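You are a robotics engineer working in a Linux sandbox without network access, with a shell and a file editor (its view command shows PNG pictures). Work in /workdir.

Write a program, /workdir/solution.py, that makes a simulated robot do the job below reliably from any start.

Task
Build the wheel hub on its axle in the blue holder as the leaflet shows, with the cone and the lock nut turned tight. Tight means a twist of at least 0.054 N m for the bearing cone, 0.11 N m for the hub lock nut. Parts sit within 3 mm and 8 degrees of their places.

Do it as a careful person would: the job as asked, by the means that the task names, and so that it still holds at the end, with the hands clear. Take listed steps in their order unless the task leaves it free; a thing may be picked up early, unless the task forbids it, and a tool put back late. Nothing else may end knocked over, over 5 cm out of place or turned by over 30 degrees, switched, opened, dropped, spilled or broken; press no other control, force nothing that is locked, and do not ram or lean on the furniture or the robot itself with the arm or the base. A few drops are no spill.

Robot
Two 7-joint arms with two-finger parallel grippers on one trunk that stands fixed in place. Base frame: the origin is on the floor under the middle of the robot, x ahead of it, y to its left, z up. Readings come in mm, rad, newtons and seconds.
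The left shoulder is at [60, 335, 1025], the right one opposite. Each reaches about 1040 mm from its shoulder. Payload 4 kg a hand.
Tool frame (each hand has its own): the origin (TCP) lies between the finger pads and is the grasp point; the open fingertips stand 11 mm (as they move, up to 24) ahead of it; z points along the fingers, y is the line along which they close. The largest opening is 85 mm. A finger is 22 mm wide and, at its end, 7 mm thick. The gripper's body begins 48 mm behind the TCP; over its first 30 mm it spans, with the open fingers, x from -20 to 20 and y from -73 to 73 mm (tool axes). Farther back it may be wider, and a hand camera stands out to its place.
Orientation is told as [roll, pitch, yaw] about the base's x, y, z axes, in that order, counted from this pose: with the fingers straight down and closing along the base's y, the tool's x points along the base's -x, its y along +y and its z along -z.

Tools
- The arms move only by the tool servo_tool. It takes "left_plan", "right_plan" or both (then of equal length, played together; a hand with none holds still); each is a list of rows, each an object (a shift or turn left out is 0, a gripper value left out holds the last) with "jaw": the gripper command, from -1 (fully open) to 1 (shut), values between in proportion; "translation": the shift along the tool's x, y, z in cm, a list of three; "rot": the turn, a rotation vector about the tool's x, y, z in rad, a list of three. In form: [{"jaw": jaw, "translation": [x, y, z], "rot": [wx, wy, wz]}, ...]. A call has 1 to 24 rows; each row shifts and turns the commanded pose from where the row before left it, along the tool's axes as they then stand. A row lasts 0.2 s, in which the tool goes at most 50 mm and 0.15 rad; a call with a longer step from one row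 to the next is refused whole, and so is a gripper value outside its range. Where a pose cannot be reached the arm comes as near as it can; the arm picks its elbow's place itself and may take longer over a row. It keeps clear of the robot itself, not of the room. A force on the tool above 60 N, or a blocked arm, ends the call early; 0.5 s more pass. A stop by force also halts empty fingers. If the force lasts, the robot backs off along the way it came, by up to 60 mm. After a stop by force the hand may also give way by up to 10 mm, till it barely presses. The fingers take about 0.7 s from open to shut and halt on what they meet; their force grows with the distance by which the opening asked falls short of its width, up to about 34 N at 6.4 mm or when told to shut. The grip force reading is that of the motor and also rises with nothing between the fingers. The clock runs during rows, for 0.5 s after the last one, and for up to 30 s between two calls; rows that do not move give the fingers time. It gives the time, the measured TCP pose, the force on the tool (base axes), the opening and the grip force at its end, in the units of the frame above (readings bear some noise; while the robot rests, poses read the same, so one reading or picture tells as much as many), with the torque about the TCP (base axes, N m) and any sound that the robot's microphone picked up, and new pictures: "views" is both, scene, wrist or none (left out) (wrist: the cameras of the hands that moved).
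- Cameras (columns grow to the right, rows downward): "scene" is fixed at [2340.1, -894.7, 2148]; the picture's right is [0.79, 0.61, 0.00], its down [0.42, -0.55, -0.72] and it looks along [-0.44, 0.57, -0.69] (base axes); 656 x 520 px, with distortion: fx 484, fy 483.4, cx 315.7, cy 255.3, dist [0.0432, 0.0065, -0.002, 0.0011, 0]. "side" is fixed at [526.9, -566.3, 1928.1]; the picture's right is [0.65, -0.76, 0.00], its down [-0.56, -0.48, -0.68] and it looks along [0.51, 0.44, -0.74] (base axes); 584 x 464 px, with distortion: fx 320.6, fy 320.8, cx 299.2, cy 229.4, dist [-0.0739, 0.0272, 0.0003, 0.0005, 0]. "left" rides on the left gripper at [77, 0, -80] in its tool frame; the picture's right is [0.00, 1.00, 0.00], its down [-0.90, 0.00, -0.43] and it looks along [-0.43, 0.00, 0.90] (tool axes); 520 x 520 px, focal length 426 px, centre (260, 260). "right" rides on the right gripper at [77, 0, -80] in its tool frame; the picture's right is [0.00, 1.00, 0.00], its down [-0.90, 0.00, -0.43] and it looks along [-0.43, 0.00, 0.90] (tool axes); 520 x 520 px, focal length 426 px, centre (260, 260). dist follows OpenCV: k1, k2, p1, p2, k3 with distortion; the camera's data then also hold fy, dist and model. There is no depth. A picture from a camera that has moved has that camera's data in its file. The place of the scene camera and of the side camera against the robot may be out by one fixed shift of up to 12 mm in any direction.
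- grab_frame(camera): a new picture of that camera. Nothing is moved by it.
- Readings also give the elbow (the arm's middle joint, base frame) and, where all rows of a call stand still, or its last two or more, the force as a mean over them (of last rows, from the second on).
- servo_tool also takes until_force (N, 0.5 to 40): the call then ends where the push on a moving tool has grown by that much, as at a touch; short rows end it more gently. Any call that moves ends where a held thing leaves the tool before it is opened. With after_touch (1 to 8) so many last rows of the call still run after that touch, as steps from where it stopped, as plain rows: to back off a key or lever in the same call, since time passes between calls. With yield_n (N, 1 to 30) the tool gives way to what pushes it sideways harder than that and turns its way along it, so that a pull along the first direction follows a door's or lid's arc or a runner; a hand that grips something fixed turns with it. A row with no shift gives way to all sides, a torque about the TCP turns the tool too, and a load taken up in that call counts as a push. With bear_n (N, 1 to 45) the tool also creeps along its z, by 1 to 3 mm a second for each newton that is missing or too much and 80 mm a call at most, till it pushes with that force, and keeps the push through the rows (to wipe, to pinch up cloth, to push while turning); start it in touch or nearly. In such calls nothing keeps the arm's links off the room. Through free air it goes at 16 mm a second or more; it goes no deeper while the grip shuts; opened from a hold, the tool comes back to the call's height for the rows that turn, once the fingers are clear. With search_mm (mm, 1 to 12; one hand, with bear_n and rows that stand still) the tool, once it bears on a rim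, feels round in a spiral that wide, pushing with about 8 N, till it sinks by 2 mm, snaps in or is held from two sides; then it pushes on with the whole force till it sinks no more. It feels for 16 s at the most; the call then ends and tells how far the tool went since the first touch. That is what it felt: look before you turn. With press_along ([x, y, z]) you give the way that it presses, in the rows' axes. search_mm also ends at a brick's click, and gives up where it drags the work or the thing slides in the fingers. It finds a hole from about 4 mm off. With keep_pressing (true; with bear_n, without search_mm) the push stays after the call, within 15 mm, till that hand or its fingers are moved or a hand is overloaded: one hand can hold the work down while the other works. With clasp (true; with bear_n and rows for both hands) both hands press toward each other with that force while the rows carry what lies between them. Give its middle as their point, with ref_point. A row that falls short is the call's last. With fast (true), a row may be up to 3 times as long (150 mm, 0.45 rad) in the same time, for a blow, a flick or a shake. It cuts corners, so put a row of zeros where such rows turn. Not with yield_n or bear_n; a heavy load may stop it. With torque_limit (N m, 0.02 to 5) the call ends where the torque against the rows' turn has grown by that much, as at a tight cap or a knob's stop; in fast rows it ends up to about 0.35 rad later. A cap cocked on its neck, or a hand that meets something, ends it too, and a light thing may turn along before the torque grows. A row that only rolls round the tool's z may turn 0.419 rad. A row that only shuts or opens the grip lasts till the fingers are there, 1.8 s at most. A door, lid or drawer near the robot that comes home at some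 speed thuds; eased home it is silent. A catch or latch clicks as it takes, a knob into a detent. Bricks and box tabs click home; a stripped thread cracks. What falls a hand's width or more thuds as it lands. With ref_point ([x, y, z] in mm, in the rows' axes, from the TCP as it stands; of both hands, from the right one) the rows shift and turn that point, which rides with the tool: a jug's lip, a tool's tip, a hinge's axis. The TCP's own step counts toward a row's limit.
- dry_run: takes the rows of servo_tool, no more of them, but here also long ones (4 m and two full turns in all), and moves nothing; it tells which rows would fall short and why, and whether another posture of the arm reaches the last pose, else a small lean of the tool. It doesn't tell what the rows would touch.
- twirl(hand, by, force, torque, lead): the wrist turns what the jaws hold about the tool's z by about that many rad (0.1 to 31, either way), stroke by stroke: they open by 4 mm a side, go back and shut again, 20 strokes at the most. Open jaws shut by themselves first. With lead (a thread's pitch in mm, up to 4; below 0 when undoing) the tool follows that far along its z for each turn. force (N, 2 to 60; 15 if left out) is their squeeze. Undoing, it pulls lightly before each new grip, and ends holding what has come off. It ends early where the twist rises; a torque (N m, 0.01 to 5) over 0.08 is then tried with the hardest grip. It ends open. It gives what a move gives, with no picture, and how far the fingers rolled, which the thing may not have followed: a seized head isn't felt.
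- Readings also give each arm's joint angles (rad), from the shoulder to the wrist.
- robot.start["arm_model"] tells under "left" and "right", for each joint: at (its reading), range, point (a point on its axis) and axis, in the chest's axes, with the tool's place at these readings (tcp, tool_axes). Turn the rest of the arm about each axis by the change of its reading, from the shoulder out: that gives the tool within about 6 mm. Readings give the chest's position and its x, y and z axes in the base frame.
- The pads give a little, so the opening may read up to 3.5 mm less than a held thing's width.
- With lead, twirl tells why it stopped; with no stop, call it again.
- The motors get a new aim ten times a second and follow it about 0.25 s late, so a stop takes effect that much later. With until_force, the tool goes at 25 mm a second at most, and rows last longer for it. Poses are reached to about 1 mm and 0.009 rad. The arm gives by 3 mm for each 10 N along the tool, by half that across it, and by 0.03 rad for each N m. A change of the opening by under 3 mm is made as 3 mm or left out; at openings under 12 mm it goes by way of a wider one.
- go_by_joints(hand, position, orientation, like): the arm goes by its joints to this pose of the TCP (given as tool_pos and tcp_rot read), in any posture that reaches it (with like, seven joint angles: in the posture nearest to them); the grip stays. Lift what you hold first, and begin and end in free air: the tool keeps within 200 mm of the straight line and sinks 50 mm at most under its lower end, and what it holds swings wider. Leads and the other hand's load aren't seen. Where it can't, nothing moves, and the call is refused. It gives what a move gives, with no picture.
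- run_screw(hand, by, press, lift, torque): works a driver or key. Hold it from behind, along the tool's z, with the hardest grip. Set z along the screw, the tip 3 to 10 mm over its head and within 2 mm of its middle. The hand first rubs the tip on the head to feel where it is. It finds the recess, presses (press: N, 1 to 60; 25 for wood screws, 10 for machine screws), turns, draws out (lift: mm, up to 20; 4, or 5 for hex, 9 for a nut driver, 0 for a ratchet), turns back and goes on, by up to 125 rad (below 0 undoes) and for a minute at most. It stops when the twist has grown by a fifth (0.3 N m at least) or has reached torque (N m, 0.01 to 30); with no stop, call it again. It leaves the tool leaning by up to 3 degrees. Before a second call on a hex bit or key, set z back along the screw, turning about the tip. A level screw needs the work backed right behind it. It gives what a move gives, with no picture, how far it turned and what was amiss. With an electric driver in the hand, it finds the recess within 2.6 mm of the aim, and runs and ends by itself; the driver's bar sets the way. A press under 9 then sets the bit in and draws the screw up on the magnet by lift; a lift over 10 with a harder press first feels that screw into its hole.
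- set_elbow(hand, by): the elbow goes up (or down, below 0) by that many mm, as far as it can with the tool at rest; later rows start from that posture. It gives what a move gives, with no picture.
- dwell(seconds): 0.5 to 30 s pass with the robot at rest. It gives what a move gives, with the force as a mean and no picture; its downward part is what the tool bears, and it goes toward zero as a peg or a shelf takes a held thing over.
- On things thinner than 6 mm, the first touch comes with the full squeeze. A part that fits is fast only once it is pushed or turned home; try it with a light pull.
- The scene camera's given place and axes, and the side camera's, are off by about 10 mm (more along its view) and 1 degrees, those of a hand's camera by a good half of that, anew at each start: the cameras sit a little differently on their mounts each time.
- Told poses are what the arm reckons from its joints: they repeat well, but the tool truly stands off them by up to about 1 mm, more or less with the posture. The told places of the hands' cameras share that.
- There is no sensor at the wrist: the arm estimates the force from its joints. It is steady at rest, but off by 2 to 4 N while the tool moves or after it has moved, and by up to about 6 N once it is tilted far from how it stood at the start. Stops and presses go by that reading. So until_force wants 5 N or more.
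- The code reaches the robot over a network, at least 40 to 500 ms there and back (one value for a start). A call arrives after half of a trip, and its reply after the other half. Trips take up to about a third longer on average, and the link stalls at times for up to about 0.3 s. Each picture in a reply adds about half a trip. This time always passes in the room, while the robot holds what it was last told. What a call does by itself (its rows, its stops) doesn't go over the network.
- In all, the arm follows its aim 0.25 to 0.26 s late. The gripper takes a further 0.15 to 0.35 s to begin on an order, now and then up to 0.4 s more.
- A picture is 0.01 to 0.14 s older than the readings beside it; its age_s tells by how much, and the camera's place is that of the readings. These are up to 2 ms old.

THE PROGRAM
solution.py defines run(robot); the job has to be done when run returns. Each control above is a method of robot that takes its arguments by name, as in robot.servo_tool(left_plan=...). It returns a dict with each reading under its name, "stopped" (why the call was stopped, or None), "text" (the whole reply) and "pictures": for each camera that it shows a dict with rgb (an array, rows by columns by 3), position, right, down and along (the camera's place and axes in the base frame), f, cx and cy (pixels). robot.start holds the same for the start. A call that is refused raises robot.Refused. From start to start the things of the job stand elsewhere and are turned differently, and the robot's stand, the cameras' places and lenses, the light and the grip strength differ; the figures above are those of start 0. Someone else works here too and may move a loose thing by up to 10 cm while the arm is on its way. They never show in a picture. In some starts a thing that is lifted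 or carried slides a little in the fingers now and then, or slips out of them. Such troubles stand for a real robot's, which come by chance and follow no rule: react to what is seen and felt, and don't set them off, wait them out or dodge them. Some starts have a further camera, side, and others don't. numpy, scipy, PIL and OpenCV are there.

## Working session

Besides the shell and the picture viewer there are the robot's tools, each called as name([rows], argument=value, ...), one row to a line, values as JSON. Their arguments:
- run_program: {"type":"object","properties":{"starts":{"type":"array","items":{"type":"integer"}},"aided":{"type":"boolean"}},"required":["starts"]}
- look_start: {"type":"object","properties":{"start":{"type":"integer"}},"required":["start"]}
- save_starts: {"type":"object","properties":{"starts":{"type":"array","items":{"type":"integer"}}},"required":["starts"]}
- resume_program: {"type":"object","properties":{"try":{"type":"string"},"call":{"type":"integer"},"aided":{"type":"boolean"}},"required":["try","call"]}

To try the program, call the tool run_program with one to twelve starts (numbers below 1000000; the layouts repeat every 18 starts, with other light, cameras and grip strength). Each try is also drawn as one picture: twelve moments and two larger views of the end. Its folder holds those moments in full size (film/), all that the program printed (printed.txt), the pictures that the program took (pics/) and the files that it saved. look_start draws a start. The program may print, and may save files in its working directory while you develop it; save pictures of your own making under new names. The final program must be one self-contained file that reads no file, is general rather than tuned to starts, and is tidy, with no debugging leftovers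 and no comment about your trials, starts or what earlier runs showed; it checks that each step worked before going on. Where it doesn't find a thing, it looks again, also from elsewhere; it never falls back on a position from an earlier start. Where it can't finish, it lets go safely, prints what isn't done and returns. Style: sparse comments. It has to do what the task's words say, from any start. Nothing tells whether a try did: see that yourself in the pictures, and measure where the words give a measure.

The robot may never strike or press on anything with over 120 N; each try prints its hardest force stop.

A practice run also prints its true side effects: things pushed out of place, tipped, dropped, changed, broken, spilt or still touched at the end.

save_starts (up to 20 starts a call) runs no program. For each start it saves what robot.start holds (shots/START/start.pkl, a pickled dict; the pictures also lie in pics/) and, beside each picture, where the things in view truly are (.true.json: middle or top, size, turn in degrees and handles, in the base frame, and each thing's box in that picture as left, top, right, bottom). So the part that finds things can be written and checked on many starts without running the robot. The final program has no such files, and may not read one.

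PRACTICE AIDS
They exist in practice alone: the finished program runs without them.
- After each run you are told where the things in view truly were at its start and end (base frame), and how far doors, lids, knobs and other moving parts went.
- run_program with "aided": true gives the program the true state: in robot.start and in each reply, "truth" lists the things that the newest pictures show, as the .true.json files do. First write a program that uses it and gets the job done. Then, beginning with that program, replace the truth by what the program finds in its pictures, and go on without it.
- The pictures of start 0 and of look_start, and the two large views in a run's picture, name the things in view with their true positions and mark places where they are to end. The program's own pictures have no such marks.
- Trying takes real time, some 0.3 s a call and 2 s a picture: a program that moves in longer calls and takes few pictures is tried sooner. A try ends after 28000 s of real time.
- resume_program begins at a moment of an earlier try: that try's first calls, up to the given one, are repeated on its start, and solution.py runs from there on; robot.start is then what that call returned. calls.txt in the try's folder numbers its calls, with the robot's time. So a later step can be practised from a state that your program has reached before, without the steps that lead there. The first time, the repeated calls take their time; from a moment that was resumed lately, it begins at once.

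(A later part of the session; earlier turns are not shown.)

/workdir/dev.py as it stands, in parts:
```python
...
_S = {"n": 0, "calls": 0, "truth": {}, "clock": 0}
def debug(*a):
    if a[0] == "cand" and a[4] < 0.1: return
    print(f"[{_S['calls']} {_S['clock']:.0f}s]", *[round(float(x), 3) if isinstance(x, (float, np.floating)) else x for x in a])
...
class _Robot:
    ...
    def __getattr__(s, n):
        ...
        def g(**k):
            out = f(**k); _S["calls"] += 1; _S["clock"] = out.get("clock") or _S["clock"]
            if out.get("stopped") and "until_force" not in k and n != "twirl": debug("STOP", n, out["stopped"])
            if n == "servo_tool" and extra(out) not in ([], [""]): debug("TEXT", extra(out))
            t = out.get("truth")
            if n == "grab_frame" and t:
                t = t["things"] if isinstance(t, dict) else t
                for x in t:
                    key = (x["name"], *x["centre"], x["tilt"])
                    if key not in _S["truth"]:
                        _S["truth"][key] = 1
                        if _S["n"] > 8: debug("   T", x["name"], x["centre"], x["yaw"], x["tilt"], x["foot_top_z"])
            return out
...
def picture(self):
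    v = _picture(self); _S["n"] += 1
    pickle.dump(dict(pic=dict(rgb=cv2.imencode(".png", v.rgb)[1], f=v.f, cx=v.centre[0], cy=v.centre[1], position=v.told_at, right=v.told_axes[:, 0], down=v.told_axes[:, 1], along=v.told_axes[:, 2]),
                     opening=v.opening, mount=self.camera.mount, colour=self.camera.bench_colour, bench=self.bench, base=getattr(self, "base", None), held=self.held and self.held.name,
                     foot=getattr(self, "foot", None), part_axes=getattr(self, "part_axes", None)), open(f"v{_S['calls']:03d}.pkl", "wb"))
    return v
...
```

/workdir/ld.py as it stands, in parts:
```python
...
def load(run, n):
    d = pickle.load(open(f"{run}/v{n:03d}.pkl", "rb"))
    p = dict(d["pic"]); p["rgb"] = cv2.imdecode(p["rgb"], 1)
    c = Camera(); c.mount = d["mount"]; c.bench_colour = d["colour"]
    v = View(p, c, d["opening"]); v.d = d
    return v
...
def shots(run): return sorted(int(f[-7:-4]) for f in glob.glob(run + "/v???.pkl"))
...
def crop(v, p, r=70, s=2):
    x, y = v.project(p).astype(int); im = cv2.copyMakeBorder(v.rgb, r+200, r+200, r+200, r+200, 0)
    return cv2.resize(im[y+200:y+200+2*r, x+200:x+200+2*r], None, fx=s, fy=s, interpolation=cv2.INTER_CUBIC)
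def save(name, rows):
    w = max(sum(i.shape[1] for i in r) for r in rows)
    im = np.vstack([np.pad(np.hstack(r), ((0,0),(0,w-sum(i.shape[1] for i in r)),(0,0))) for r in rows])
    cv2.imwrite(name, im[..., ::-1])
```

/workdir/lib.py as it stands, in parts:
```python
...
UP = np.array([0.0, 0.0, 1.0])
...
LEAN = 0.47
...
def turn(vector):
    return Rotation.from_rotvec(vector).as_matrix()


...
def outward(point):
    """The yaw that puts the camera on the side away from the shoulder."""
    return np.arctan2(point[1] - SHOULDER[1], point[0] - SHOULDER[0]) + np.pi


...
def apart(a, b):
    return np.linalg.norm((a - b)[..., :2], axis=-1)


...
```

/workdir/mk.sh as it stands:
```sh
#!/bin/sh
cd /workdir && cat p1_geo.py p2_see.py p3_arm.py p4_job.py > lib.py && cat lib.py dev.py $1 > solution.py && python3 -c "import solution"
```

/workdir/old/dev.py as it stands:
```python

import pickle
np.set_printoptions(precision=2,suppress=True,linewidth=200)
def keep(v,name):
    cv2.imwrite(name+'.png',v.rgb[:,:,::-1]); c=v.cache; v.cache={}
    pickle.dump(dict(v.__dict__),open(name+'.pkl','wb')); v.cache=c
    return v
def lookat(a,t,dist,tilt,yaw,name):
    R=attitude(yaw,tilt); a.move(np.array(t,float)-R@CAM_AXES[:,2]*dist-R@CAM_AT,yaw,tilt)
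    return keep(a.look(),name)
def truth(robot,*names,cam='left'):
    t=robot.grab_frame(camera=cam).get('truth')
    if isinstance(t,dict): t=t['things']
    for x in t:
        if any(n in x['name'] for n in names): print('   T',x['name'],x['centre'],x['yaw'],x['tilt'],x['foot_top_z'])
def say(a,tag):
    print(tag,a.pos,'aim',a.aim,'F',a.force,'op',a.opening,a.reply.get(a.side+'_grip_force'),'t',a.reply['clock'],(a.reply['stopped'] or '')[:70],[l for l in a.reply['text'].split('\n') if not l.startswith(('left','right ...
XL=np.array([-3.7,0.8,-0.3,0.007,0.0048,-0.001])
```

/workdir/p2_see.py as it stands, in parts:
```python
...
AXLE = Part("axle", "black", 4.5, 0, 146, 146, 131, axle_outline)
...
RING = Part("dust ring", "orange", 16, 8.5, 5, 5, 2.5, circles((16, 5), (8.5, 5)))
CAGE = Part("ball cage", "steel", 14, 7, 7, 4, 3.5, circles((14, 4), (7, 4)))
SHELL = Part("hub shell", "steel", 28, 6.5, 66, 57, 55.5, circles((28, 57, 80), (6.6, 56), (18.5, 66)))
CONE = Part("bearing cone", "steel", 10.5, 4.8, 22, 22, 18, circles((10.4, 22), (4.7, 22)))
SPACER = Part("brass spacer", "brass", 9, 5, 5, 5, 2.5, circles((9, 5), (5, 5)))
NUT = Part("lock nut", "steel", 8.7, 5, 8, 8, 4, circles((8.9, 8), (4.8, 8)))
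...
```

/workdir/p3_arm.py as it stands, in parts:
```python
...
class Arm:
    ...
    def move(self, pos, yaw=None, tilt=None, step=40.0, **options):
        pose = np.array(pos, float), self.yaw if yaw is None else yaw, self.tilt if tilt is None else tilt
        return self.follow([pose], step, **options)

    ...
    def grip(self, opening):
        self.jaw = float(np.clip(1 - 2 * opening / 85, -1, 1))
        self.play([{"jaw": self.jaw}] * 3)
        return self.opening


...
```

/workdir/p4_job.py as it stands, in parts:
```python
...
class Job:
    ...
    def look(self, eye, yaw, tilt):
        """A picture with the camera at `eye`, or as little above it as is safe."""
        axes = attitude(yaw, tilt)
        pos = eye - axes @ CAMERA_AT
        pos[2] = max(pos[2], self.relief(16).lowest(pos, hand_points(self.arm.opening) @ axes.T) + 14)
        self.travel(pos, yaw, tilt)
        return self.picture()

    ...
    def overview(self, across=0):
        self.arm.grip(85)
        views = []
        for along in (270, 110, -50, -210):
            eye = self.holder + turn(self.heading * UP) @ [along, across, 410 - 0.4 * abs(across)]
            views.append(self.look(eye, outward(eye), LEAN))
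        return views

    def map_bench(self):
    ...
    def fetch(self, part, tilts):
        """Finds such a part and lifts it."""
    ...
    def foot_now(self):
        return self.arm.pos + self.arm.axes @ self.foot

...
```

```bash
cd /workdir; ls runs | grep 024; dmesg 2>/dev/null | tail -5; for d in runs/024*; do echo == $d; grep -E "SLIP|missed|STOP|aside|stock|TEXT|None$" $d/printed.txt | grep -v -e "down" -e wiggle | cut -c1-210 | head -20; grep "hold" $d/printed.txt | grep -v holder | awk '{$1="";$2="";print}' | tr '\n' ';' | sed 's/ hold//g'; echo; done
```

```text
024_start100
024_start101
024_start102
024_start103
024_start105
024_start107
024_start108
024_start110
024_start112
024_start114
024_start14
024_start5
== runs/024_start100
[17 25s] stock {'axle': [[644.0, 254.0, 756.0]], 'dust ring': [[691.0, -120.0, 769.0], [675.0, -72.0, 769.0]], 'ball cage': [[723.0, -57.0, 769.0], [739.0, -104.0, 767.0]], 'hub shell': [[564.0, 7.0, 752.0]], '
  axle 0.478 0.03 [-2.48 0.48 -3.57] 8.8;  dust ring 0.724 0.0 [ 1.19 -0.66 -1.2 ] 30.8;  ball cage 0.489 0.0 [ 0.83 -0.19 -1.6 ] 27.6;  hub shell 0.479 -0.04 [ 0.84 -0.73 0.31] 54.8;  ball cage 0.483 0.0 [ 1.1 -0.84 -1.61] 27.2;  dust ring 0.723 0.0 [ 1.24 -0.53 -0.9 ] 31.6;  bearing cone 0.604 0.0 [ 0. -0.01 3.05] 20.4;  bearing cone 0.55 0.24 [-4.87 1.67 -7.68] 20.4;  bearing cone 0.671 0.12 [ 2.23 -0.94 3.59] 20.4;  bearing cone 0.669 0.0 [ 0.14 -0.06 0.3 ] 20.4;  bearing cone 0.696 0.04 [ 1.07 -0.29 1.34] 20.4;  brass spacer 0.791 0.0 [ 0.9 -0.92 -2.56] 18.0;  lock nut 0.496 0.0 [ 1.24 -0.53 0.44] 16.8;
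== runs/024_start101
[17 26s] stock {'axle': [[580.0, 256.0, 759.0]], 'dust ring': [[649.0, -121.0, 765.0], [654.0, -72.0, 765.0]], 'ball cage': [[704.0, -77.0, 767.0], [698.0, -127.0, 767.0]], 'hub shell': [[798.0, 141.0, 750.0]],
[125 234s] missed 0.0
[133 248s] close hub shell [797.07 140.78 750.04] None
[142 265s] stock {'hub shell': [[789.0, 64.0, 750.0]], 'ball cage': [[704.0, -77.0, 768.0]], 'dust ring': [[654.0, -72.0, 764.0]], 'bearing cone': [[589.0, 35.0, 749.0]], 'brass spacer': [[643.0, -169.0, 767.0]
  axle 0.46 0.015 [-2.11 3.59 -4.37] 8.8;  dust ring 0.748 -0.08 [-1.36 0.2 -1.6 ] 30.8;  ball cage 0.562 0.0 [-0.72 0.47 0. ] 27.2;  hub shell 0.371 0.0 [-1.03 0.26 0.3 ] 55.6;  ball cage 0.597 0.0 [-1.43 -0.32 -0. ] 27.6;  dust ring 0.746 -0.04 [-0.46 0.04 -0.78] 32.0;  bearing cone 0.542 -0.04 [-0.17 0.45 0.32] 20.4;  brass spacer 0.792 0.0 [-0.5 0.22 -1.65] 18.0;  lock nut 0.487 0.0 [-1.11 0.46 -0.35] 17.2;
== runs/024_start102
[17 28s] stock {'axle': [[582.0, 278.0, 760.0]], 'dust ring': [[574.0, -123.0, 769.0], [571.0, -74.0, 765.0]], 'ball cage': [[622.0, -73.0, 769.0], [623.0, -123.0, 768.0]], 'hub shell': [[813.0, -61.0, 750.0]],
  axle 0.474 0.0 [ 0.56 -0.03 -2.1 ] 8.8;  dust ring 0.751 -0.04 [ 1.53 -0.65 -0.97] 31.2;  ball cage 0.519 0.0 [ 0.41 -0.71 -0.3 ] 27.2;  hub shell 0.527 0.0 [ 0.78 -0.34 0. ] 55.2;  ball cage 0.564 0.0 [ 0.63 -0.81 -0.4 ] 27.5;  dust ring 0.748 -0.04 [ 1.06 -0.12 -0.84] 30.7;  bearing cone 0.419 0.0 [ 1.14 -0.64 2.1 ] 20.3;  brass spacer 0.763 0.0 [ 0.52 0. -3.35] 17.3;  lock nut 0.455 0.0 [ 0.89 -0.21 -0.1 ] 16.8;
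== runs/024_start103
[17 34s] stock {'axle': [[313.0, 485.0, 759.0]], 'dust ring': [[632.0, 313.0, 767.0], [586.0, 332.0, 763.0]], 'ball cage': [[652.0, 359.0, 767.0], [606.0, 378.0, 767.0]], 'hub shell': [[476.0, 564.0, 750.0]], '

== runs/024_start105
[17 29s] stock {'axle': [[312.0, 516.0, 761.0]], 'dust ring': [[555.0, 286.0, 767.0], [519.0, 321.0, 767.0]], 'ball cage': [[554.0, 356.0, 767.0], [590.0, 321.0, 767.0]], 'hub shell': [[173.0, 562.0, 750.0]], '
  axle 0.544 0.045 [-4.1 -4.23 -6.91] 8.7;  dust ring 0.735 -0.04 [ 1.72 0.35 -1.11] 31.1;  ball cage 0.597 0.0 [ 0.81 -0.25 -2.8 ] 27.7;  hub shell 0.53 -0.04 [-0.83 0.45 0.64] 55.7;  ball cage 0.601 0.0 [ 0.02 0.15 -1.45] 28.0;  dust ring 0.749 0.0 [ 1.5 -0.48 -0.31] 31.9;  bearing cone 0.657 0.0 [1.37 0.2 3.85] 20.7;  bearing cone 0.679 0.0 [-0.02 -0.15 0.1 ] 20.7;  bearing cone 0.674 0.0 [0.17 0.13 0.4 ] 20.7;  brass spacer 0.814 0.0 [ 0.16 0.14 -3.85] 17.6;  lock nut 0.555 0.0 [ 0.06 0.5 -1.6 ] 16.8;
== runs/024_start107
[17 28s] stock {'axle': [[567.0, 136.0, 761.0]], 'dust ring': [[562.0, -106.0, 767.0], [562.0, -57.0, 764.0]], 'ball cage': [[612.0, -57.0, 768.0], [611.0, -107.0, 767.0]], 'hub shell': [[783.0, 44.0, 751.0]], 
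  axle 0.507 0.0 [-0.21 0.14 -0.4 ] 9.0;  dust ring 0.718 0.0 [ 1.7 -0.34 -0.14] 31.4;  ball cage 0.526 0.0 [-0.45 0.73 -0.3 ] 26.9;  hub shell 0.413 -0.04 [0.03 0.37 0.71] 55.7;  ball cage 0.539 -0.08 [-0.11 0.42 -1.28] 27.2;  dust ring 0.72 0.0 [ 1.05 -0.6 0.2 ] 31.7;  bearing cone 0.558 0.0 [0.86 0.78 4.95] 20.8;  brass spacer 0.733 0.0 [-1.78 0.21 -3.89] 17.9;  lock nut 0.449 0.0 [-0.83 0.35 0.41] 16.6;
== runs/024_start108
[17 28s] stock {'axle': [[574.0, 236.0, 760.0]], 'dust ring': [[583.0, -92.0, 771.0], [590.0, -44.0, 767.0]], 'ball cage': [[632.0, -101.0, 769.0], [640.0, -51.0, 769.0]], 'hub shell': [[781.0, 89.0, 751.0]], '
  axle 0.41 0.0 [-0.65 0.75 -0.6 ] 8.8;  dust ring 0.738 0.0 [-0.11 -0.65 -1.95] 30.8;  ball cage 0.519 0.0 [-0.39 -0. -2.55] 27.1;  hub shell 0.519 -0.04 [-0.14 0.06 -0.14] 55.2;  ball cage 0.554 0.0 [-0.87 -0.39 -1.95] 27.6;  dust ring 0.76 0.0 [-0.54 -0.37 -1.05] 31.9;  bearing cone 0.599 0.0 [-0.19 -0.86 2.5 ] 20.8;  brass spacer 0.773 0.0 [-0.67 0.29 -4.2 ] 17.6;  lock nut 0.501 0.0 [-0.64 0.28 -1.65] 16.8;
== runs/024_start110
[17 31s] stock {'axle': [[596.0, 260.0, 759.0]], 'dust ring': [[633.0, -86.0, 767.0], [631.0, -37.0, 766.0]], 'ball cage': [[681.0, -35.0, 768.0], [683.0, -85.0, 767.0]], 'hub shell': [[768.0, 190.0, 750.0]], '
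  axle 0.469 0.0 [ 1.25 -0.65 -0.3 ] 8.7;  dust ring 0.743 0.0 [ 0.5 -0.7 -0.6] 30.8;  ball cage 0.573 -0.04 [ 0.09 -0.03 -1.11] 27.2;  hub shell 0.461 0.0 [-0.36 -0.62 0.9 ] 55.2;  ball cage 0.6 0.0 [ 0.15 -0.63 0.15] 28.0;  dust ring 0.75 0.0 [ 1.23 -0.57 -0.4 ] 31.1;  bearing cone 0.603 -0.08 [ 1. -0.87 0.25] 20.4;  brass spacer 0.792 0.0 [ 0.26 -1.21 -1.5 ] 17.1;  lock nut 0.475 0.0 [-0.37 -0.02 3.45] 16.8;
== runs/024_start112
[17 29s] stock {'axle': [[645.0, 282.0, 768.0]], 'dust ring': [[588.0, -29.0, 767.0], [599.0, -78.0, 767.0]], 'ball cage': [[637.0, -19.0, 768.0], [647.0, -68.0, 768.0]], 'hub shell': [[559.0, 165.0, 749.0]], '
  axle 0.435 0.0 [ 0.8 -0.89 0.81] 8.6;  dust ring 0.733 0.0 [-0.57 -0.53 2.25] 31.3;  ball cage 0.403 -0.04 [-0.32 0.11 0.16] 27.4;  hub shell 0.45 -0.04 [ 1.54 -0.69 3.54] 55.4;  ball cage 0.508 0.0 [ 0.71 -0.09 1.5 ] 27.7;  dust ring 0.737 -0.04 [ 0.06 -0.39 0.94] 31.0;  bearing cone 0.521 0.0 [ 1.7 -0.77 4.5 ] 20.9;  brass spacer 0.731 0.0 [-0.61 -0.69 -2.25] 17.6;  lock nut 0.457 0.0 [-0.03 -0.52 2.8 ] 16.9;
== runs/024_start114
[17 27s] stock {'axle': [[573.0, 274.0, 758.0]], 'dust ring': [[642.0, -111.0, 766.0], [661.0, -65.0, 767.0]], 'ball cage': [[707.0, -83.0, 768.0], [689.0, -130.0, 766.0]], 'hub shell': [[724.0, 242.0, 750.0]],
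[186 375s] STOP servo_tool stopped in row 9 (left hand): the held thing left the tool; the commanded pose is now the measured one
[186 375s] SLIP dust ring [ 641.96 -111.    802.03] [ -22.96 -192.1    25.3 ] 0.0
[198 399s] stock {'dust ring': [[607.0, -91.0, 755.0]], 'bearing cone': [[573.0, 147.0, 749.0]], 'brass spacer': [[625.0, -157.0, 767.0]], 'lock nut': [[670.0, -176.0, 767.0]]}
[209 422s] missed 45.8
[223 446s] missed 46.9
[237 472s] missed 45.8
[248 495s] missed 46.5
[263 524s] missed 45.8
[275 550s] missed 47.2
[289 580s] missed 0.0
[300 603s] missed 45.5
[310 622s] missed 47.2
  axle 0.452 0.0 [-0.51 -0.34 -0.35] 8.8;  dust ring 0.75 0.0 [ 0.4 -0.33 -1.05] 30.8;  ball cage 0.506 0.0 [ 0.52 -0.98 -1.94] 26.9;  hub shell 0.478 0.0 [-1. 0.21 0.55] 55.3;  ball cage 0.52 0.0 [-0.14 -0.32 -1.75] 27.3;
== runs/024_start14
[17 29s] stock {'axle': [[340.0, 460.0, 762.0]], 'dust ring': [[510.0, 312.0, 766.0], [493.0, 358.0, 764.0]], 'ball cage': [[557.0, 329.0, 766.0], [540.0, 376.0, 766.0]], 'hub shell': [[553.0, 601.0, 750.0]], '
[40 70s] missed 0.0
[47 84s] close bearing cone [458.86 454.05 759.29] None
[56 102s] stock {'axle': [[340.0, 460.0, 761.0]], 'dust ring': [[511.0, 312.0, 765.0], [493.0, 359.0, 766.0]], 'ball cage': [[540.0, 376.0, 766.0], [558.0, 329.0, 765.0]], 'hub shell': [[553.0, 601.0, 750.0]], 
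[70 132s] aside bearing cone [404.91 625.62 749.29]
  bearing cone 0.681 0.0 [0.65 0.07 1.75] 21.1;  axle 0.454 0.015 [-1.85 -0.34 -1.57] 8.2;  dust ring 0.704 -0.04 [-2.37 0.63 3.33] 30.7;  ball cage 0.554 0.0 [-0.55 0.07 -1.1 ] 27.7;  hub shell 0.41 0.0 [-0.49 0.06 1.05] 55.1;  ball cage 0.521 0.0 [-0.15 0.02 -0.1 ] 28.1;  dust ring 0.747 -0.04 [ 0.51 0.09 -0.22] 32.0;  bearing cone 0.618 0.0 [ 0.65 -0.25 5.7 ] 20.8;  brass spacer 0.774 0.0 [-2.25 0.12 0.1 ] 17.2;  lock nut 0.492 0.0 [-0.73 -0.61 2.5 ] 16.8;
== runs/024_start5
```

```bash
cd /workdir; grep -v cand runs/024_start114/printed.txt | cut -c1-200 | sed -n '1,150p'
```

```text
[17 27s] holder [665.62  80.95 749.73] 0.527 90.324 [-0.12  4.59 -8.54 -0.01 -0.01  0.  ] 2058
[17 27s] leaflet [773.01 598.05   9.   887.17]
[17 27s] stock {'axle': [[573.0, 274.0, 758.0]], 'dust ring': [[642.0, -111.0, 766.0], [661.0, -65.0, 767.0]], 'ball cage': [[707.0, -83.0, 768.0], [689.0, -130.0, 766.0]], 'hub shell': [[724.0, 242.0
[22 35s] bore [664.92  81.1  749.73] 0.58
[32 52s] close axle [572.57 274.3  758.03] [572.07 274.15 759.73]
[32 52s] grip 0.0 -0.0 0.0
[32 52s] block 105.221
[35 61s] down [-0.17 -0.05  1.07] None
[39 70s]    T hub axle [628.0, 96.0, 888.0] -90.0 0 [814.0, 961.0]
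[39 70s]    T axle block [572.0, 274.0, 764.0] -75.0 0 [750.0, 777.0]
[39 70s] hold axle 0.452 0.0 [-0.51 -0.34 -0.35] 8.8
[43 80s] lower [-0.08 -0.44 -0.35] 6.654 False
[44 83s] lower [ 0.02 -0.84  2.75] -0.246 False
[49 92s]    T hub axle [665.0, 80.0, 850.0] -90.0 0 [777.0, 923.0]
[51 95s] change 0.726
[51 95s] tip [  0.55   0.   143.9 ] 0.579
[51 95s] seen axle [ 0.87  0.15 -2.45] 0.507
[57 106s] close dust ring [660.9  -64.63 766.78] [660.25 -64.63 767.73]
[57 106s] grip 3.061 -0.52 0.47
[64 120s] down [ 0.66 -0.28 -0.26] None
[69 130s]    T dust ring [629.0, 96.0, 946.0] -69.0 0 [944.0, 949.0]
[69 130s]    T ball cage [707.0, -84.0, 771.0] -112.0 0 [768.0, 775.0]
[69 130s] hold dust ring 0.75 0.0 [ 0.4  -0.33 -1.05] 30.8
[75 142s] lower [-0.17  0.09  0.06] 136.056 False
[76 147s] lower [0.3  0.09 0.96] 49.956 False
[77 151s] lower [-0.42 -0.52  1.67] 36.167 False
[83 162s]    T dust ring [665.0, 81.0, 816.0] -69.0 0 [814.0, 819.0]
[85 165s] change 1.181
[85 165s] tip [  0.15   0.   144.  ] 0.59
[85 165s] seen dust ring [ 0.15  0.35 -0.4 ] 0.705
[90 174s] close ball cage [ 688.77 -129.7   766.23] [ 688.27 -129.25  767.73]
[90 174s] grip 1.047 -0.52 0.47
[94 184s] down [-0.16 -0.18 -0.37] None
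[98 192s]    T ball cage [629.0, 96.0, 947.0] -68.0 0 [943.0, 951.0]
[98 192s] hold ball cage 0.506 0.0 [ 0.52 -0.98 -1.94] 26.9
[104 204s] lower [ 0.33  0.22 -0.16] 135.837 False
[105 209s] lower [0.56 0.21 1.45] 60.45 False
[106 213s] lower [0.62 0.21 1.36] 45.862 False
[112 223s]    T dust ring [665.0, 80.0, 816.0] -69.0 0 [814.0, 819.0]
[112 223s]    T ball cage [664.0, 80.0, 823.0] -68.0 3 [819.0, 828.0]
[114 226s] change 0.939
[114 226s] tip [  0.35   0.   143.55] 0.587
[114 226s] seen ball cage [ 0.16 -0.15  0.7 ] 0.522
[119 235s] close hub shell [724.32 241.5  750.23] [724.32 241.5  749.73]
[119 235s] grip 0.521 0.26 0.47
[123 245s] down [0.47 0.01 0.37] None
[128 254s]    T hub shell [629.0, 98.0, 978.0] -46.0 0 [945.0, 1011.0]
[128 254s] hold hub shell 0.478 0.0 [-1.    0.21  0.55] 55.3
[134 268s] lower [ 0.76  0.05 -1.25] 130.75 False
[135 272s] lower [0.39 0.15 0.35] 52.05 False
[136 276s] lower [ 0.61 -0.15  3.15] 40.35 False
[142 286s]    T hub shell [665.0, 81.0, 850.0] -46.0 0 [816.0, 883.0]
[142 286s]    T ball cage [665.0, 80.0, 823.0] -69.0 0 [820.0, 827.0]
[144 289s] change 0.449
[144 289s] tip [  0.7   0.  144.3] 0.498
[144 289s] seen hub shell [ 0.87  0.85 -0.25] 0.478
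[149 298s] close ball cage [706.87 -83.05 767.68] [706.72 -83.4  767.73]
[149 298s] grip 0.0 -0.0 0.47
[156 314s] down [-0.01 -0.08 -0.27] None
[160 322s]    T ball cage [629.0, 97.0, 944.0] -101.0 0 [941.0, 948.0]
[160 322s] hold ball cage 0.52 0.0 [-0.14 -0.32 -1.75] 27.3
[163 330s] lower [ 0.17  0.3  -0.05] 135.945 False
[164 332s] lower [ 0.12 -0.42  0.26] 122.756 False
[165 335s] lower [0.04 0.01 1.66] 109.657 False
[170 344s]    T ball cage [666.0, 82.0, 876.0] -99.0 1 [872.0, 880.0]
[170 344s]    T hub shell [666.0, 82.0, 850.0] -45.0 1 [816.0, 883.0]
[170 344s]    T ball cage [665.0, 81.0, 823.0] -69.0 1 [819.0, 827.0]
[172 347s] change 0.441
[172 347s] tip [  0.55  -0.15 144.  ] 0.46
[172 347s] seen ball cage [ 1.07  1.4  -1.1 ] 0.432
[177 356s] close dust ring [ 642.06 -111.2   766.13] [ 641.76 -110.9   767.73]
[177 356s] grip 0.856 -0.39 0.47
[184 370s] down [-0.95 -0.16  0.24] None
[186 375s] STOP servo_tool stopped in row 9 (left hand): the held thing left the tool; the commanded pose is now the measured one
[186 375s] SHORT [ 0.14 -0.6  -1.57] 0.0 0.001 [ 0.43  0.95 -0.26  1.23 -0.01  0.56  0.52]
[186 375s] SLIP dust ring [ 641.96 -111.    802.03] [ -22.96 -192.1    25.3 ] 0.0
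[192 388s]    T dust ring [606.0, -91.0, 758.0] -84.0 22 [748.0, 769.0]
[198 399s] stock {'dust ring': [[607.0, -91.0, 755.0]], 'bearing cone': [[573.0, 147.0, 749.0]], 'brass spacer': [[625.0, -157.0, 767.0]], 'lock nut': [[670.0, -176.0, 767.0]]}
[203 410s] close dust ring [607.01 -90.59 754.63] [607.26 -90.34 749.73]
[203 410s] grip 30.886 -0.0 0.0
[209 422s] down [0.04 0.14 8.27] stopped in row 9 (left hand): the force on the tool changed by as much as was asked; the commanded pose now lies on the row's line, as far along as the tool got
[209 422s] missed 45.8
[216 433s] close dust ring [607.26 -90.34 749.73] [605.06 -90.69 749.73]
[216 433s] grip 32.446 0.78 0.0
[223 446s] down [ 1.04 -2.51  7.07] None
[223 446s] missed 46.9
[225 449s] SHORT [-0.56  1.79 -6.93] 0.002 -0.005 [ 0.67  1.17  0.04  0.69 -0.03  1.29 -0.76]
[230 458s] close dust ring [605.06 -90.69 749.73] [606.46 -88.59 749.73]
[230 458s] grip 32.446 -0.78 0.0
[237 472s] down [ 0.34 -0.01  7.77] stopped in row 9 (left hand): the force on the tool changed by as much as was asked; the commanded pose now lies on the row's line, as far along as the tool got
[237 472s] missed 45.8
[241 483s] SHORT [-5.59  3.76 -5.31] -0.208 0.0 [ 0.65  1.39  0.14  0.03 -0.14  1.72 -1.34]
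[244 486s] close dust ring [606.46 -88.59 749.73] [607.01 -88.07 759.73]
[244 486s] grip 33.12 1.56 0.0
[248 495s] down [ 1.69 -1.63  5.97] None
[248 495s] missed 46.5
[250 498s] SHORT [-1.61  1.17 -5.93] 0.002 0.002 [ 0.69  1.16  0.16  0.68 -0.15  1.32 -1.5 ]
[255 510s] SHORT [-8.58  6.53 -0.81] -0.001 -0.002 [ 0.65  1.38 -0.4   0.03  0.4   1.73  1.56]
[256 510s] close dust ring [607.01 -88.07 759.73] [607.56 -88.42 749.73]
[256 510s] grip 34.006 -1.56 0.0
[263 524s] down [ 1.14 -0.48 16.37] stopped in row 7 (left hand): the force on the tool changed by as much as was asked; the commanded pose now lies on the row's line, as far along as the tool got
[263 524s] missed 45.8
[271 540s] close dust ring [607.56 -88.42 749.73] [607.36 -91.39 749.73]
[271 540s] grip 35.566 2.34 0.0
[275 550s] down [ 2.84 -0.01  7.17] None
[275 550s] missed 47.2
[277 553s] SHORT [-2.46  0.69 -6.83] -0.002 0.004 [ 0.68  1.18  0.11  0.68 -0.11  1.3  -2.29]
[283 568s] close dust ring [607.36 -91.39 749.73] [604.19 -89.89 759.73]
[283 568s] grip 34.68 -2.34 0.0
[288 578s] down [0.21 0.19 0.77] None
[289 580s] missed 0.0
[294 591s]    T dust ring [603.0, -83.0, 752.0] -98.0 0 [750.0, 755.0]
[296 594s] close dust ring [604.19 -89.89 759.73] [603.69 -81.79 749.73]
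[296 594s] grip 55.886 -0.0 0.0
[300 603s] down [-0.09  0.09  8.27] stopped in row 9 (left hand): the force on the tool changed by as much as was asked; the commanded pose now lies on the row's line, as far along as the tool got
[300 603s] missed 45.5
[307 614s] close dust ring [603.69 -81.79 749.73] [603.84 -82.14 749.73]
[307 614s] grip 57.446 0.78 0.0
[310 622s] down [ 0.36 -3.66  6.97] None
[310 622s] missed 47.2
[312 625s] SHORT [-0.54  3.14 -7.03] -0.0 -0.003 [ 0.57  1.16 -0.24  0.73  0.23  1.28 -0.86]
Stopped: the dust ring could not be found or picked up. Not done: dust ring, bearing cone, brass spacer, lock nut.
[313 628s] SHORT [ -0.2   -0.5  -68.73] 0.006 0.001 [ 0.64  1.18 -0.24  0.02  0.24  1.94 -0.77]
[313 628s] END 1247.956
```

```bash
cd /workdir; cat > t1.py <<'E'
from ld import *
run="runs/024_start114"
print(shots(run))
p=np.array([606,-91,758.])
ns=[n for n in shots(run) if n>186][:8]+[n for n in shots(run) if n>290][:4]
ims=[crop(load(run,n),p,100,1.5) for n in ns]
save("v/a.png",[ims[:4],ims[4:8],ims[8:]])
E
python3 t1.py; cat runs/024_start103/printed.txt | tail -5; tail -3 runs/024_start103/calls.txt; ls -la runs/024_start5 runs/024_start103 | head -40; grep -v cand runs/024_start100/printed.txt | grep -A22 "close bearing" | cut -c1-150;  grep -v cand runs/024_start105/printed.txt | grep -A22 "close bearing" | cut -c1-150
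```

```text
[4, 6, 8, 11, 13, 15, 17, 20, 22, 25, 27, 30, 32, 39, 49, 51, 54, 57, 69, 83, 85, 88, 90, 98, 112, 114, 117, 119, 128, 142, 144, 147, 149, 160, 170, 172, 175, 177, 192, 194, 196, 198, 201, 203, 214, 216, 228, 230, 242, 244, 254, 256, 269, 271, 281, 283, 294, 296, 305, 307]
[17 34s] cand bearing cone [305.61 480.48 769.21] 0.371 0.199 3
[17 34s] cand brass spacer [680.18 293.03 760.96] 0.599 0.589 2
[17 34s] cand lock nut [698.01 340.08 766.51] 0.671 0.659 2
[17 34s] stock {'axle': [[313.0, 485.0, 759.0]], 'dust ring': [[632.0, 313.0, 767.0], [586.0, 332.0, 763.0]], 'ball cage': [[652.0, 359.0, 767.0], [606.0, 378.0, 767.0]], 'hub shell': [[476.0, 564.0, 750.0]], 'bearing cone': [[452.0, 363.0, 750.0]], 'brass spacer': [[680.0, 293.0, 761.0]], 'lock nut': [[698.0, 340.0, 767.0]]}
[22 49s] bore [483.31 454.63 749.91] 0.568
runs/024_start103:
total 4884
drwxr-xr-x  4 agent agent   4096 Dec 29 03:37 .
drwxr-xr-x 63 agent agent   4096 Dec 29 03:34 ..
drwxr-xr-x  2 agent agent   4096 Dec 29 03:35 .link
drwxr-xr-x  2 agent agent   4096 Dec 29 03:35 pics
-rw-r--r--  1 agent agent   1732 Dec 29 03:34 printed.txt
-rw-r--r--  1 agent agent  47821 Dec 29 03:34 solution.py
-rw-r--r--  1 agent agent 429366 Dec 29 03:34 v004.pkl
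-rw-r--r--  1 agent agent 401070 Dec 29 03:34 v006.pkl
-rw-r--r--  1 agent agent 411264 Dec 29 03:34 v008.pkl
-rw-r--r--  1 agent agent 425876 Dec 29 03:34 v011.pkl
-rw-r--r--  1 agent agent 418477 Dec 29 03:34 v013.pkl
-rw-r--r--  1 agent agent 425720 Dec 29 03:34 v015.pkl
-rw-r--r--  1 agent agent 421289 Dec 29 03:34 v017.pkl
-rw-r--r--  1 agent agent 383816 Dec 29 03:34 v020.pkl
-rw-r--r--  1 agent agent 393268 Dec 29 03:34 v022.pkl
-rw-r--r--  1 agent agent 408643 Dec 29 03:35 v025.pkl
-rw-r--r--  1 agent agent 414383 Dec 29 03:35 v027.pkl
-rw-r--r--  1 agent agent 378644 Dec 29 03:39 v030.pkl

runs/024_start5:
total 2576
drwxr-xr-x  4 agent agent   4096 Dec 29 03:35 .
drwxr-xr-x 63 agent agent   4096 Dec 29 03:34 ..
drwxr-xr-x  2 agent agent   4096 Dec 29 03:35 .link
drwxr-xr-x  2 agent agent   4096 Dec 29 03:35 pics
-rw-r--r--  1 agent agent     95 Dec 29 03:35 printed.txt
-rw-r--r--  1 agent agent  47821 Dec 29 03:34 solution.py
-rw-r--r--  1 agent agent 366336 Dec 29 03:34 v004.pkl
-rw-r--r--  1 agent agent 372536 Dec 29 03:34 v006.pkl
-rw-r--r--  1 agent agent 343674 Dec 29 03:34 v008.pkl
-rw-r--r--  1 agent agent 363245 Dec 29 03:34 v011.pkl
-rw-r--r--  1 agent agent 366756 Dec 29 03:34 v013.pkl
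-rw-r--r--  1 agent agent 372714 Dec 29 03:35 v015.pkl
-rw-r--r--  1 agent agent 372952 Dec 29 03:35 v017.pkl
[203 382s] close bearing cone [603.02 -83.77 750.61] [602.87 -83.47 751.06]
[203 382s] grip 0.653 -0.26 0.47
[210 395s] down [ 0.08 -0.33 -0.85] None
[214 403s]    T bearing cone [625.0, 98.0, 950.0] 141.0 2 [939.0, 962.0]
[214 403s] hold bearing cone 0.604 0.0 [ 0.   -0.01  3.05] 20.4
[220 414s] lower [ 1.2  -0.98  5.54] 141.54 False
[221 416s] SHORT [-0.8  1.2 -8.1] 0.0 -0.011 [ 0.17  0.61 -0.35  1.48  0.35  0.63 -0.25]
[224 419s]    T dust ring [667.0, 78.0, 883.0] -64.0 2 [880.0, 886.0]
[224 419s]    T ball cage [667.0, 79.0, 876.0] -64.0 2 [872.0, 880.0]
[224 419s]    T hub shell [667.0, 79.0, 850.0] -4.0 2 [816.0, 884.0]
[224 419s]    T bearing cone [625.0, 96.0, 951.0] 140.0 27 [936.0, 967.0]
[224 419s] hold bearing cone 0.55 0.24 [-4.87  1.67 -7.68] 20.4
[230 430s] lower [-0.08 -0.65  5.13] 141.128 True
[234 435s]    T bearing cone [631.0, 94.0, 960.0] 142.0 13 [947.0, 974.0]
[234 435s] hold bearing cone 0.671 0.12 [ 2.23 -0.94  3.59] 20.4
[238 444s] lower [ 0.58 -0.58  8.38] 144.382 True
[241 447s]    T bearing cone [628.0, 96.0, 956.0] 142.0 5 [944.0, 968.0]
[241 447s] hold bearing cone 0.669 0.0 [ 0.14 -0.06  0.3 ] 20.4
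[247 458s] lower [0.44 0.2  8.37] 144.366 True
[250 462s]    T dust ring [668.0, 78.0, 883.0] -64.0 2 [880.0, 886.0]
[250 462s]    T bearing cone [628.0, 95.0, 956.0] 143.0 5 [944.0, 968.0]
[250 462s] hold bearing cone 0.696 0.04 [ 1.07 -0.29  1.34] 20.4
[256 472s] lower [ 0.43 -0.49  0.05] 136.051 False
[210 417s] close bearing cone [683.09 487.17 750.95] [683.79 487.52 750.05]
[210 417s] grip 1.049 0.52 0.47
[214 426s] down [ 0.63  0.19 -0.74] None
[218 434s]    T bearing cone [408.0, 499.0, 955.0] 12.0 2 [944.0, 967.0]
[218 434s] hold bearing cone 0.657 0.0 [1.37 0.2  3.85] 20.7
[224 444s] lower [-0.2   0.36 13.32] 149.319 True
[227 448s]    T dust ring [449.0, 493.0, 883.0] -93.0 0 [880.0, 885.0]
[227 448s]    T bearing cone [407.0, 497.0, 951.0] 12.0 2 [940.0, 963.0]
[227 448s] hold bearing cone 0.679 0.0 [-0.02 -0.15  0.1 ] 20.7
[233 458s] lower [-0.01  0.01 13.12] 149.115 True
[236 462s]    T hub shell [449.0, 492.0, 850.0] -157.0 0 [817.0, 883.0]
[236 462s] hold bearing cone 0.674 0.0 [0.17 0.13 0.4 ] 20.7
[242 473s] lower [-0.28  0.13 -0.02] 135.982 False
[243 475s] lower [-0.11 -0.24 -1.02] 109.982 False
[244 478s] lower [ 0.54 -0.03  7.11] 103.608 True
[245 483s] wiggle [  0.91   0.69 103.52] None
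[250 492s]    T hub axle [448.0, 491.0, 850.0] -45.0 0 [777.0, 923.0]
[250 492s]    T dust ring [448.0, 492.0, 883.0] -96.0 1 [880.0, 886.0]
[250 492s]    T ball cage [448.0, 491.0, 823.0] -13.0 0 [820.0, 827.0]
[250 492s]    T bearing cone [448.0, 491.0, 887.0] 9.0 0 [876.0, 898.0]
[252 495s] change 1.085
[252 495s] tip [ -0.5   0.4 144.2] 0.444
[252 495s] seen bearing cone [ 0.49  0.36 -1.45] 0.47tail: cannot open 'runs/024_start103/calls.txt' for reading: No such file or directory
```

View /workdir/v/a.png

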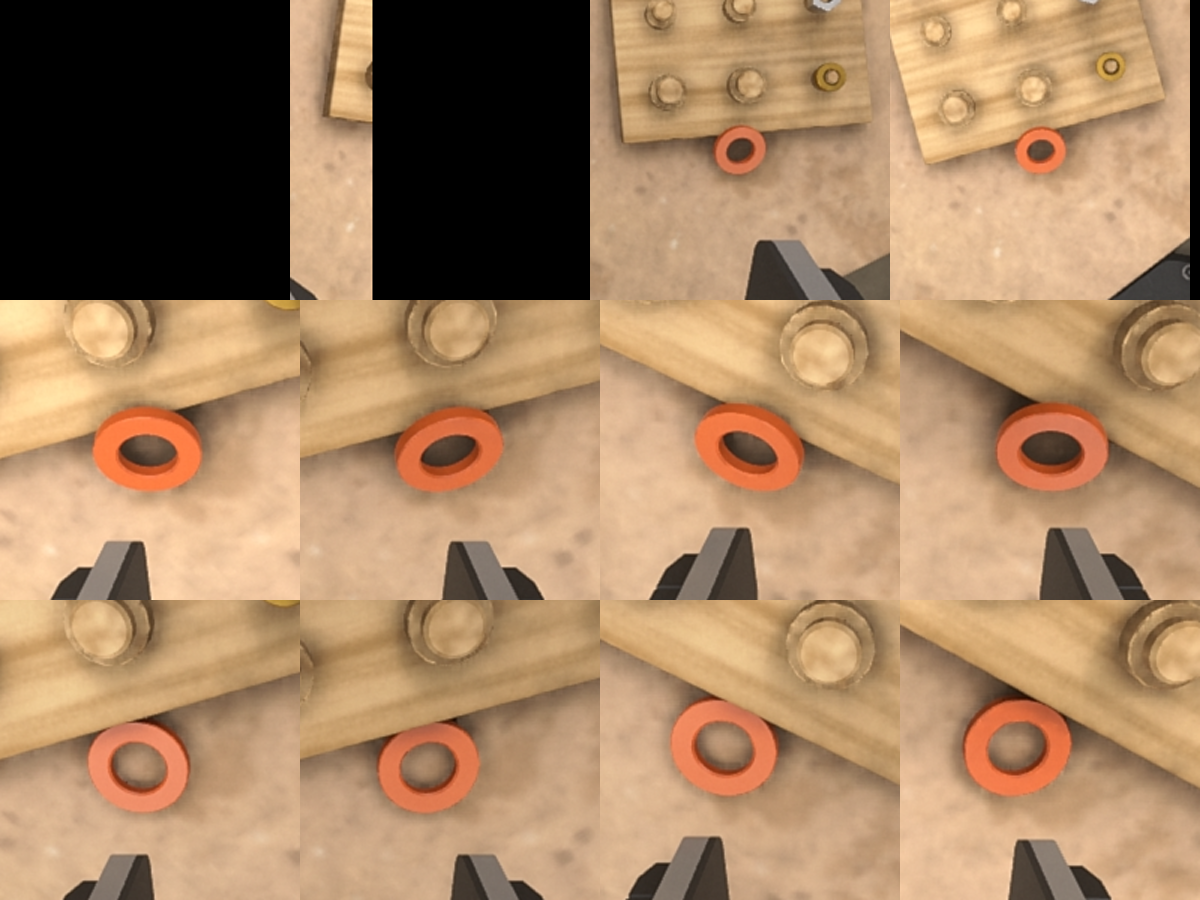

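```bash
cd /workdir
python3 - <<'E'
s=open('/workdir/dev.py').read()
s=s.replace('''                t = t["things"] if isinstance(t, dict) else t
''','''                t = t["things"] if isinstance(t, dict) else t
                _S["now"] = t
''').replace("held=self.held and self.held.name,","held=self.held and self.held.name, truth=_S.get('now'),")
s=s.replace('''                for x in t:
                    key''','''                for x in t:
                    if not x["name"].startswith(("hub", "dust r", "ball", "brass", "bearing", "axle", "leaflet", "hand")): continue
                    key''')
open('/workdir/dev.py','w').write(s)
E
cat > x_drop.py <<'E'

NAMES = {AXLE: "hub axle", NUT: "hub lock nut"}
def build(self):
    self.map_bench(); self.base = self.holder + 27 * UP
    rng = np.random.default_rng(int(abs(self.camera.mount[0]) * 1e6))
    for part in (CONE, SHELL, NUT, SPACER, CAGE, RING, CAGE, RING, AXLE):
        try:
            self.fetch(part, {0.0: 0, 0.25: 15, LEAN: 30} if part is AXLE else {LEAN: 0, 0.65: 4, 0.25: 5, 0.0: 10})
        except Slipped:
            debug("REAL SLIP")
        except Unfinished:
            continue
        a = self.arm
        shift = np.r_[rng.normal(0, 5, 2), rng.choice([0, 0, 15, 50])]
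        a.move(a.aim + shift, a.yaw, a.tilt + (rng.normal(0, 0.25) if part in (CONE, SHELL) else rng.normal(0, 0.08)))
        at = self.foot_now(); self.held = None; a.grip(85); self.robot.dwell(seconds=2)
        a.move(a.aim + 40 * UP)
        at[2] = self.bench + 10
        self.look(at + 330 * UP, outward(at), LEAN)
        t = [x for x in _S["now"] if x["name"] == NAMES.get(part, part.name)]
        t = [x for x in t if not any(apart(np.array(x["centre"]), p) < 8 for p in self.loose[part])]
        if not t:
            debug("GONE", part.name); continue
        x = min(t, key=lambda x: apart(np.array(x["centre"]), at)); c = np.array(x["centre"])
        if c[2] < 700: debug("FLOOR", part.name); continue
        self.fixed.append((*c[:2], max(part.radius, part.height / 2), x["foot_top_z"][1]))
        yaw = outward(c); d = 170 + 0.7 * max(part.height, 2 * part.radius)
        for back, side in ((40, 50), (40, -50), (-45, 0)):
            self.look(c + d * UP + turn(yaw * UP) @ [back, side, 0], yaw, LEAN)
        debug("DROP", part.name, "|", c, x["tilt"], x["foot_top_z"], apart(c, at))
    self.overview(); debug("OVER")
Job.build = build
E
./mk.sh x_drop.py
```

```text
(no output)
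```

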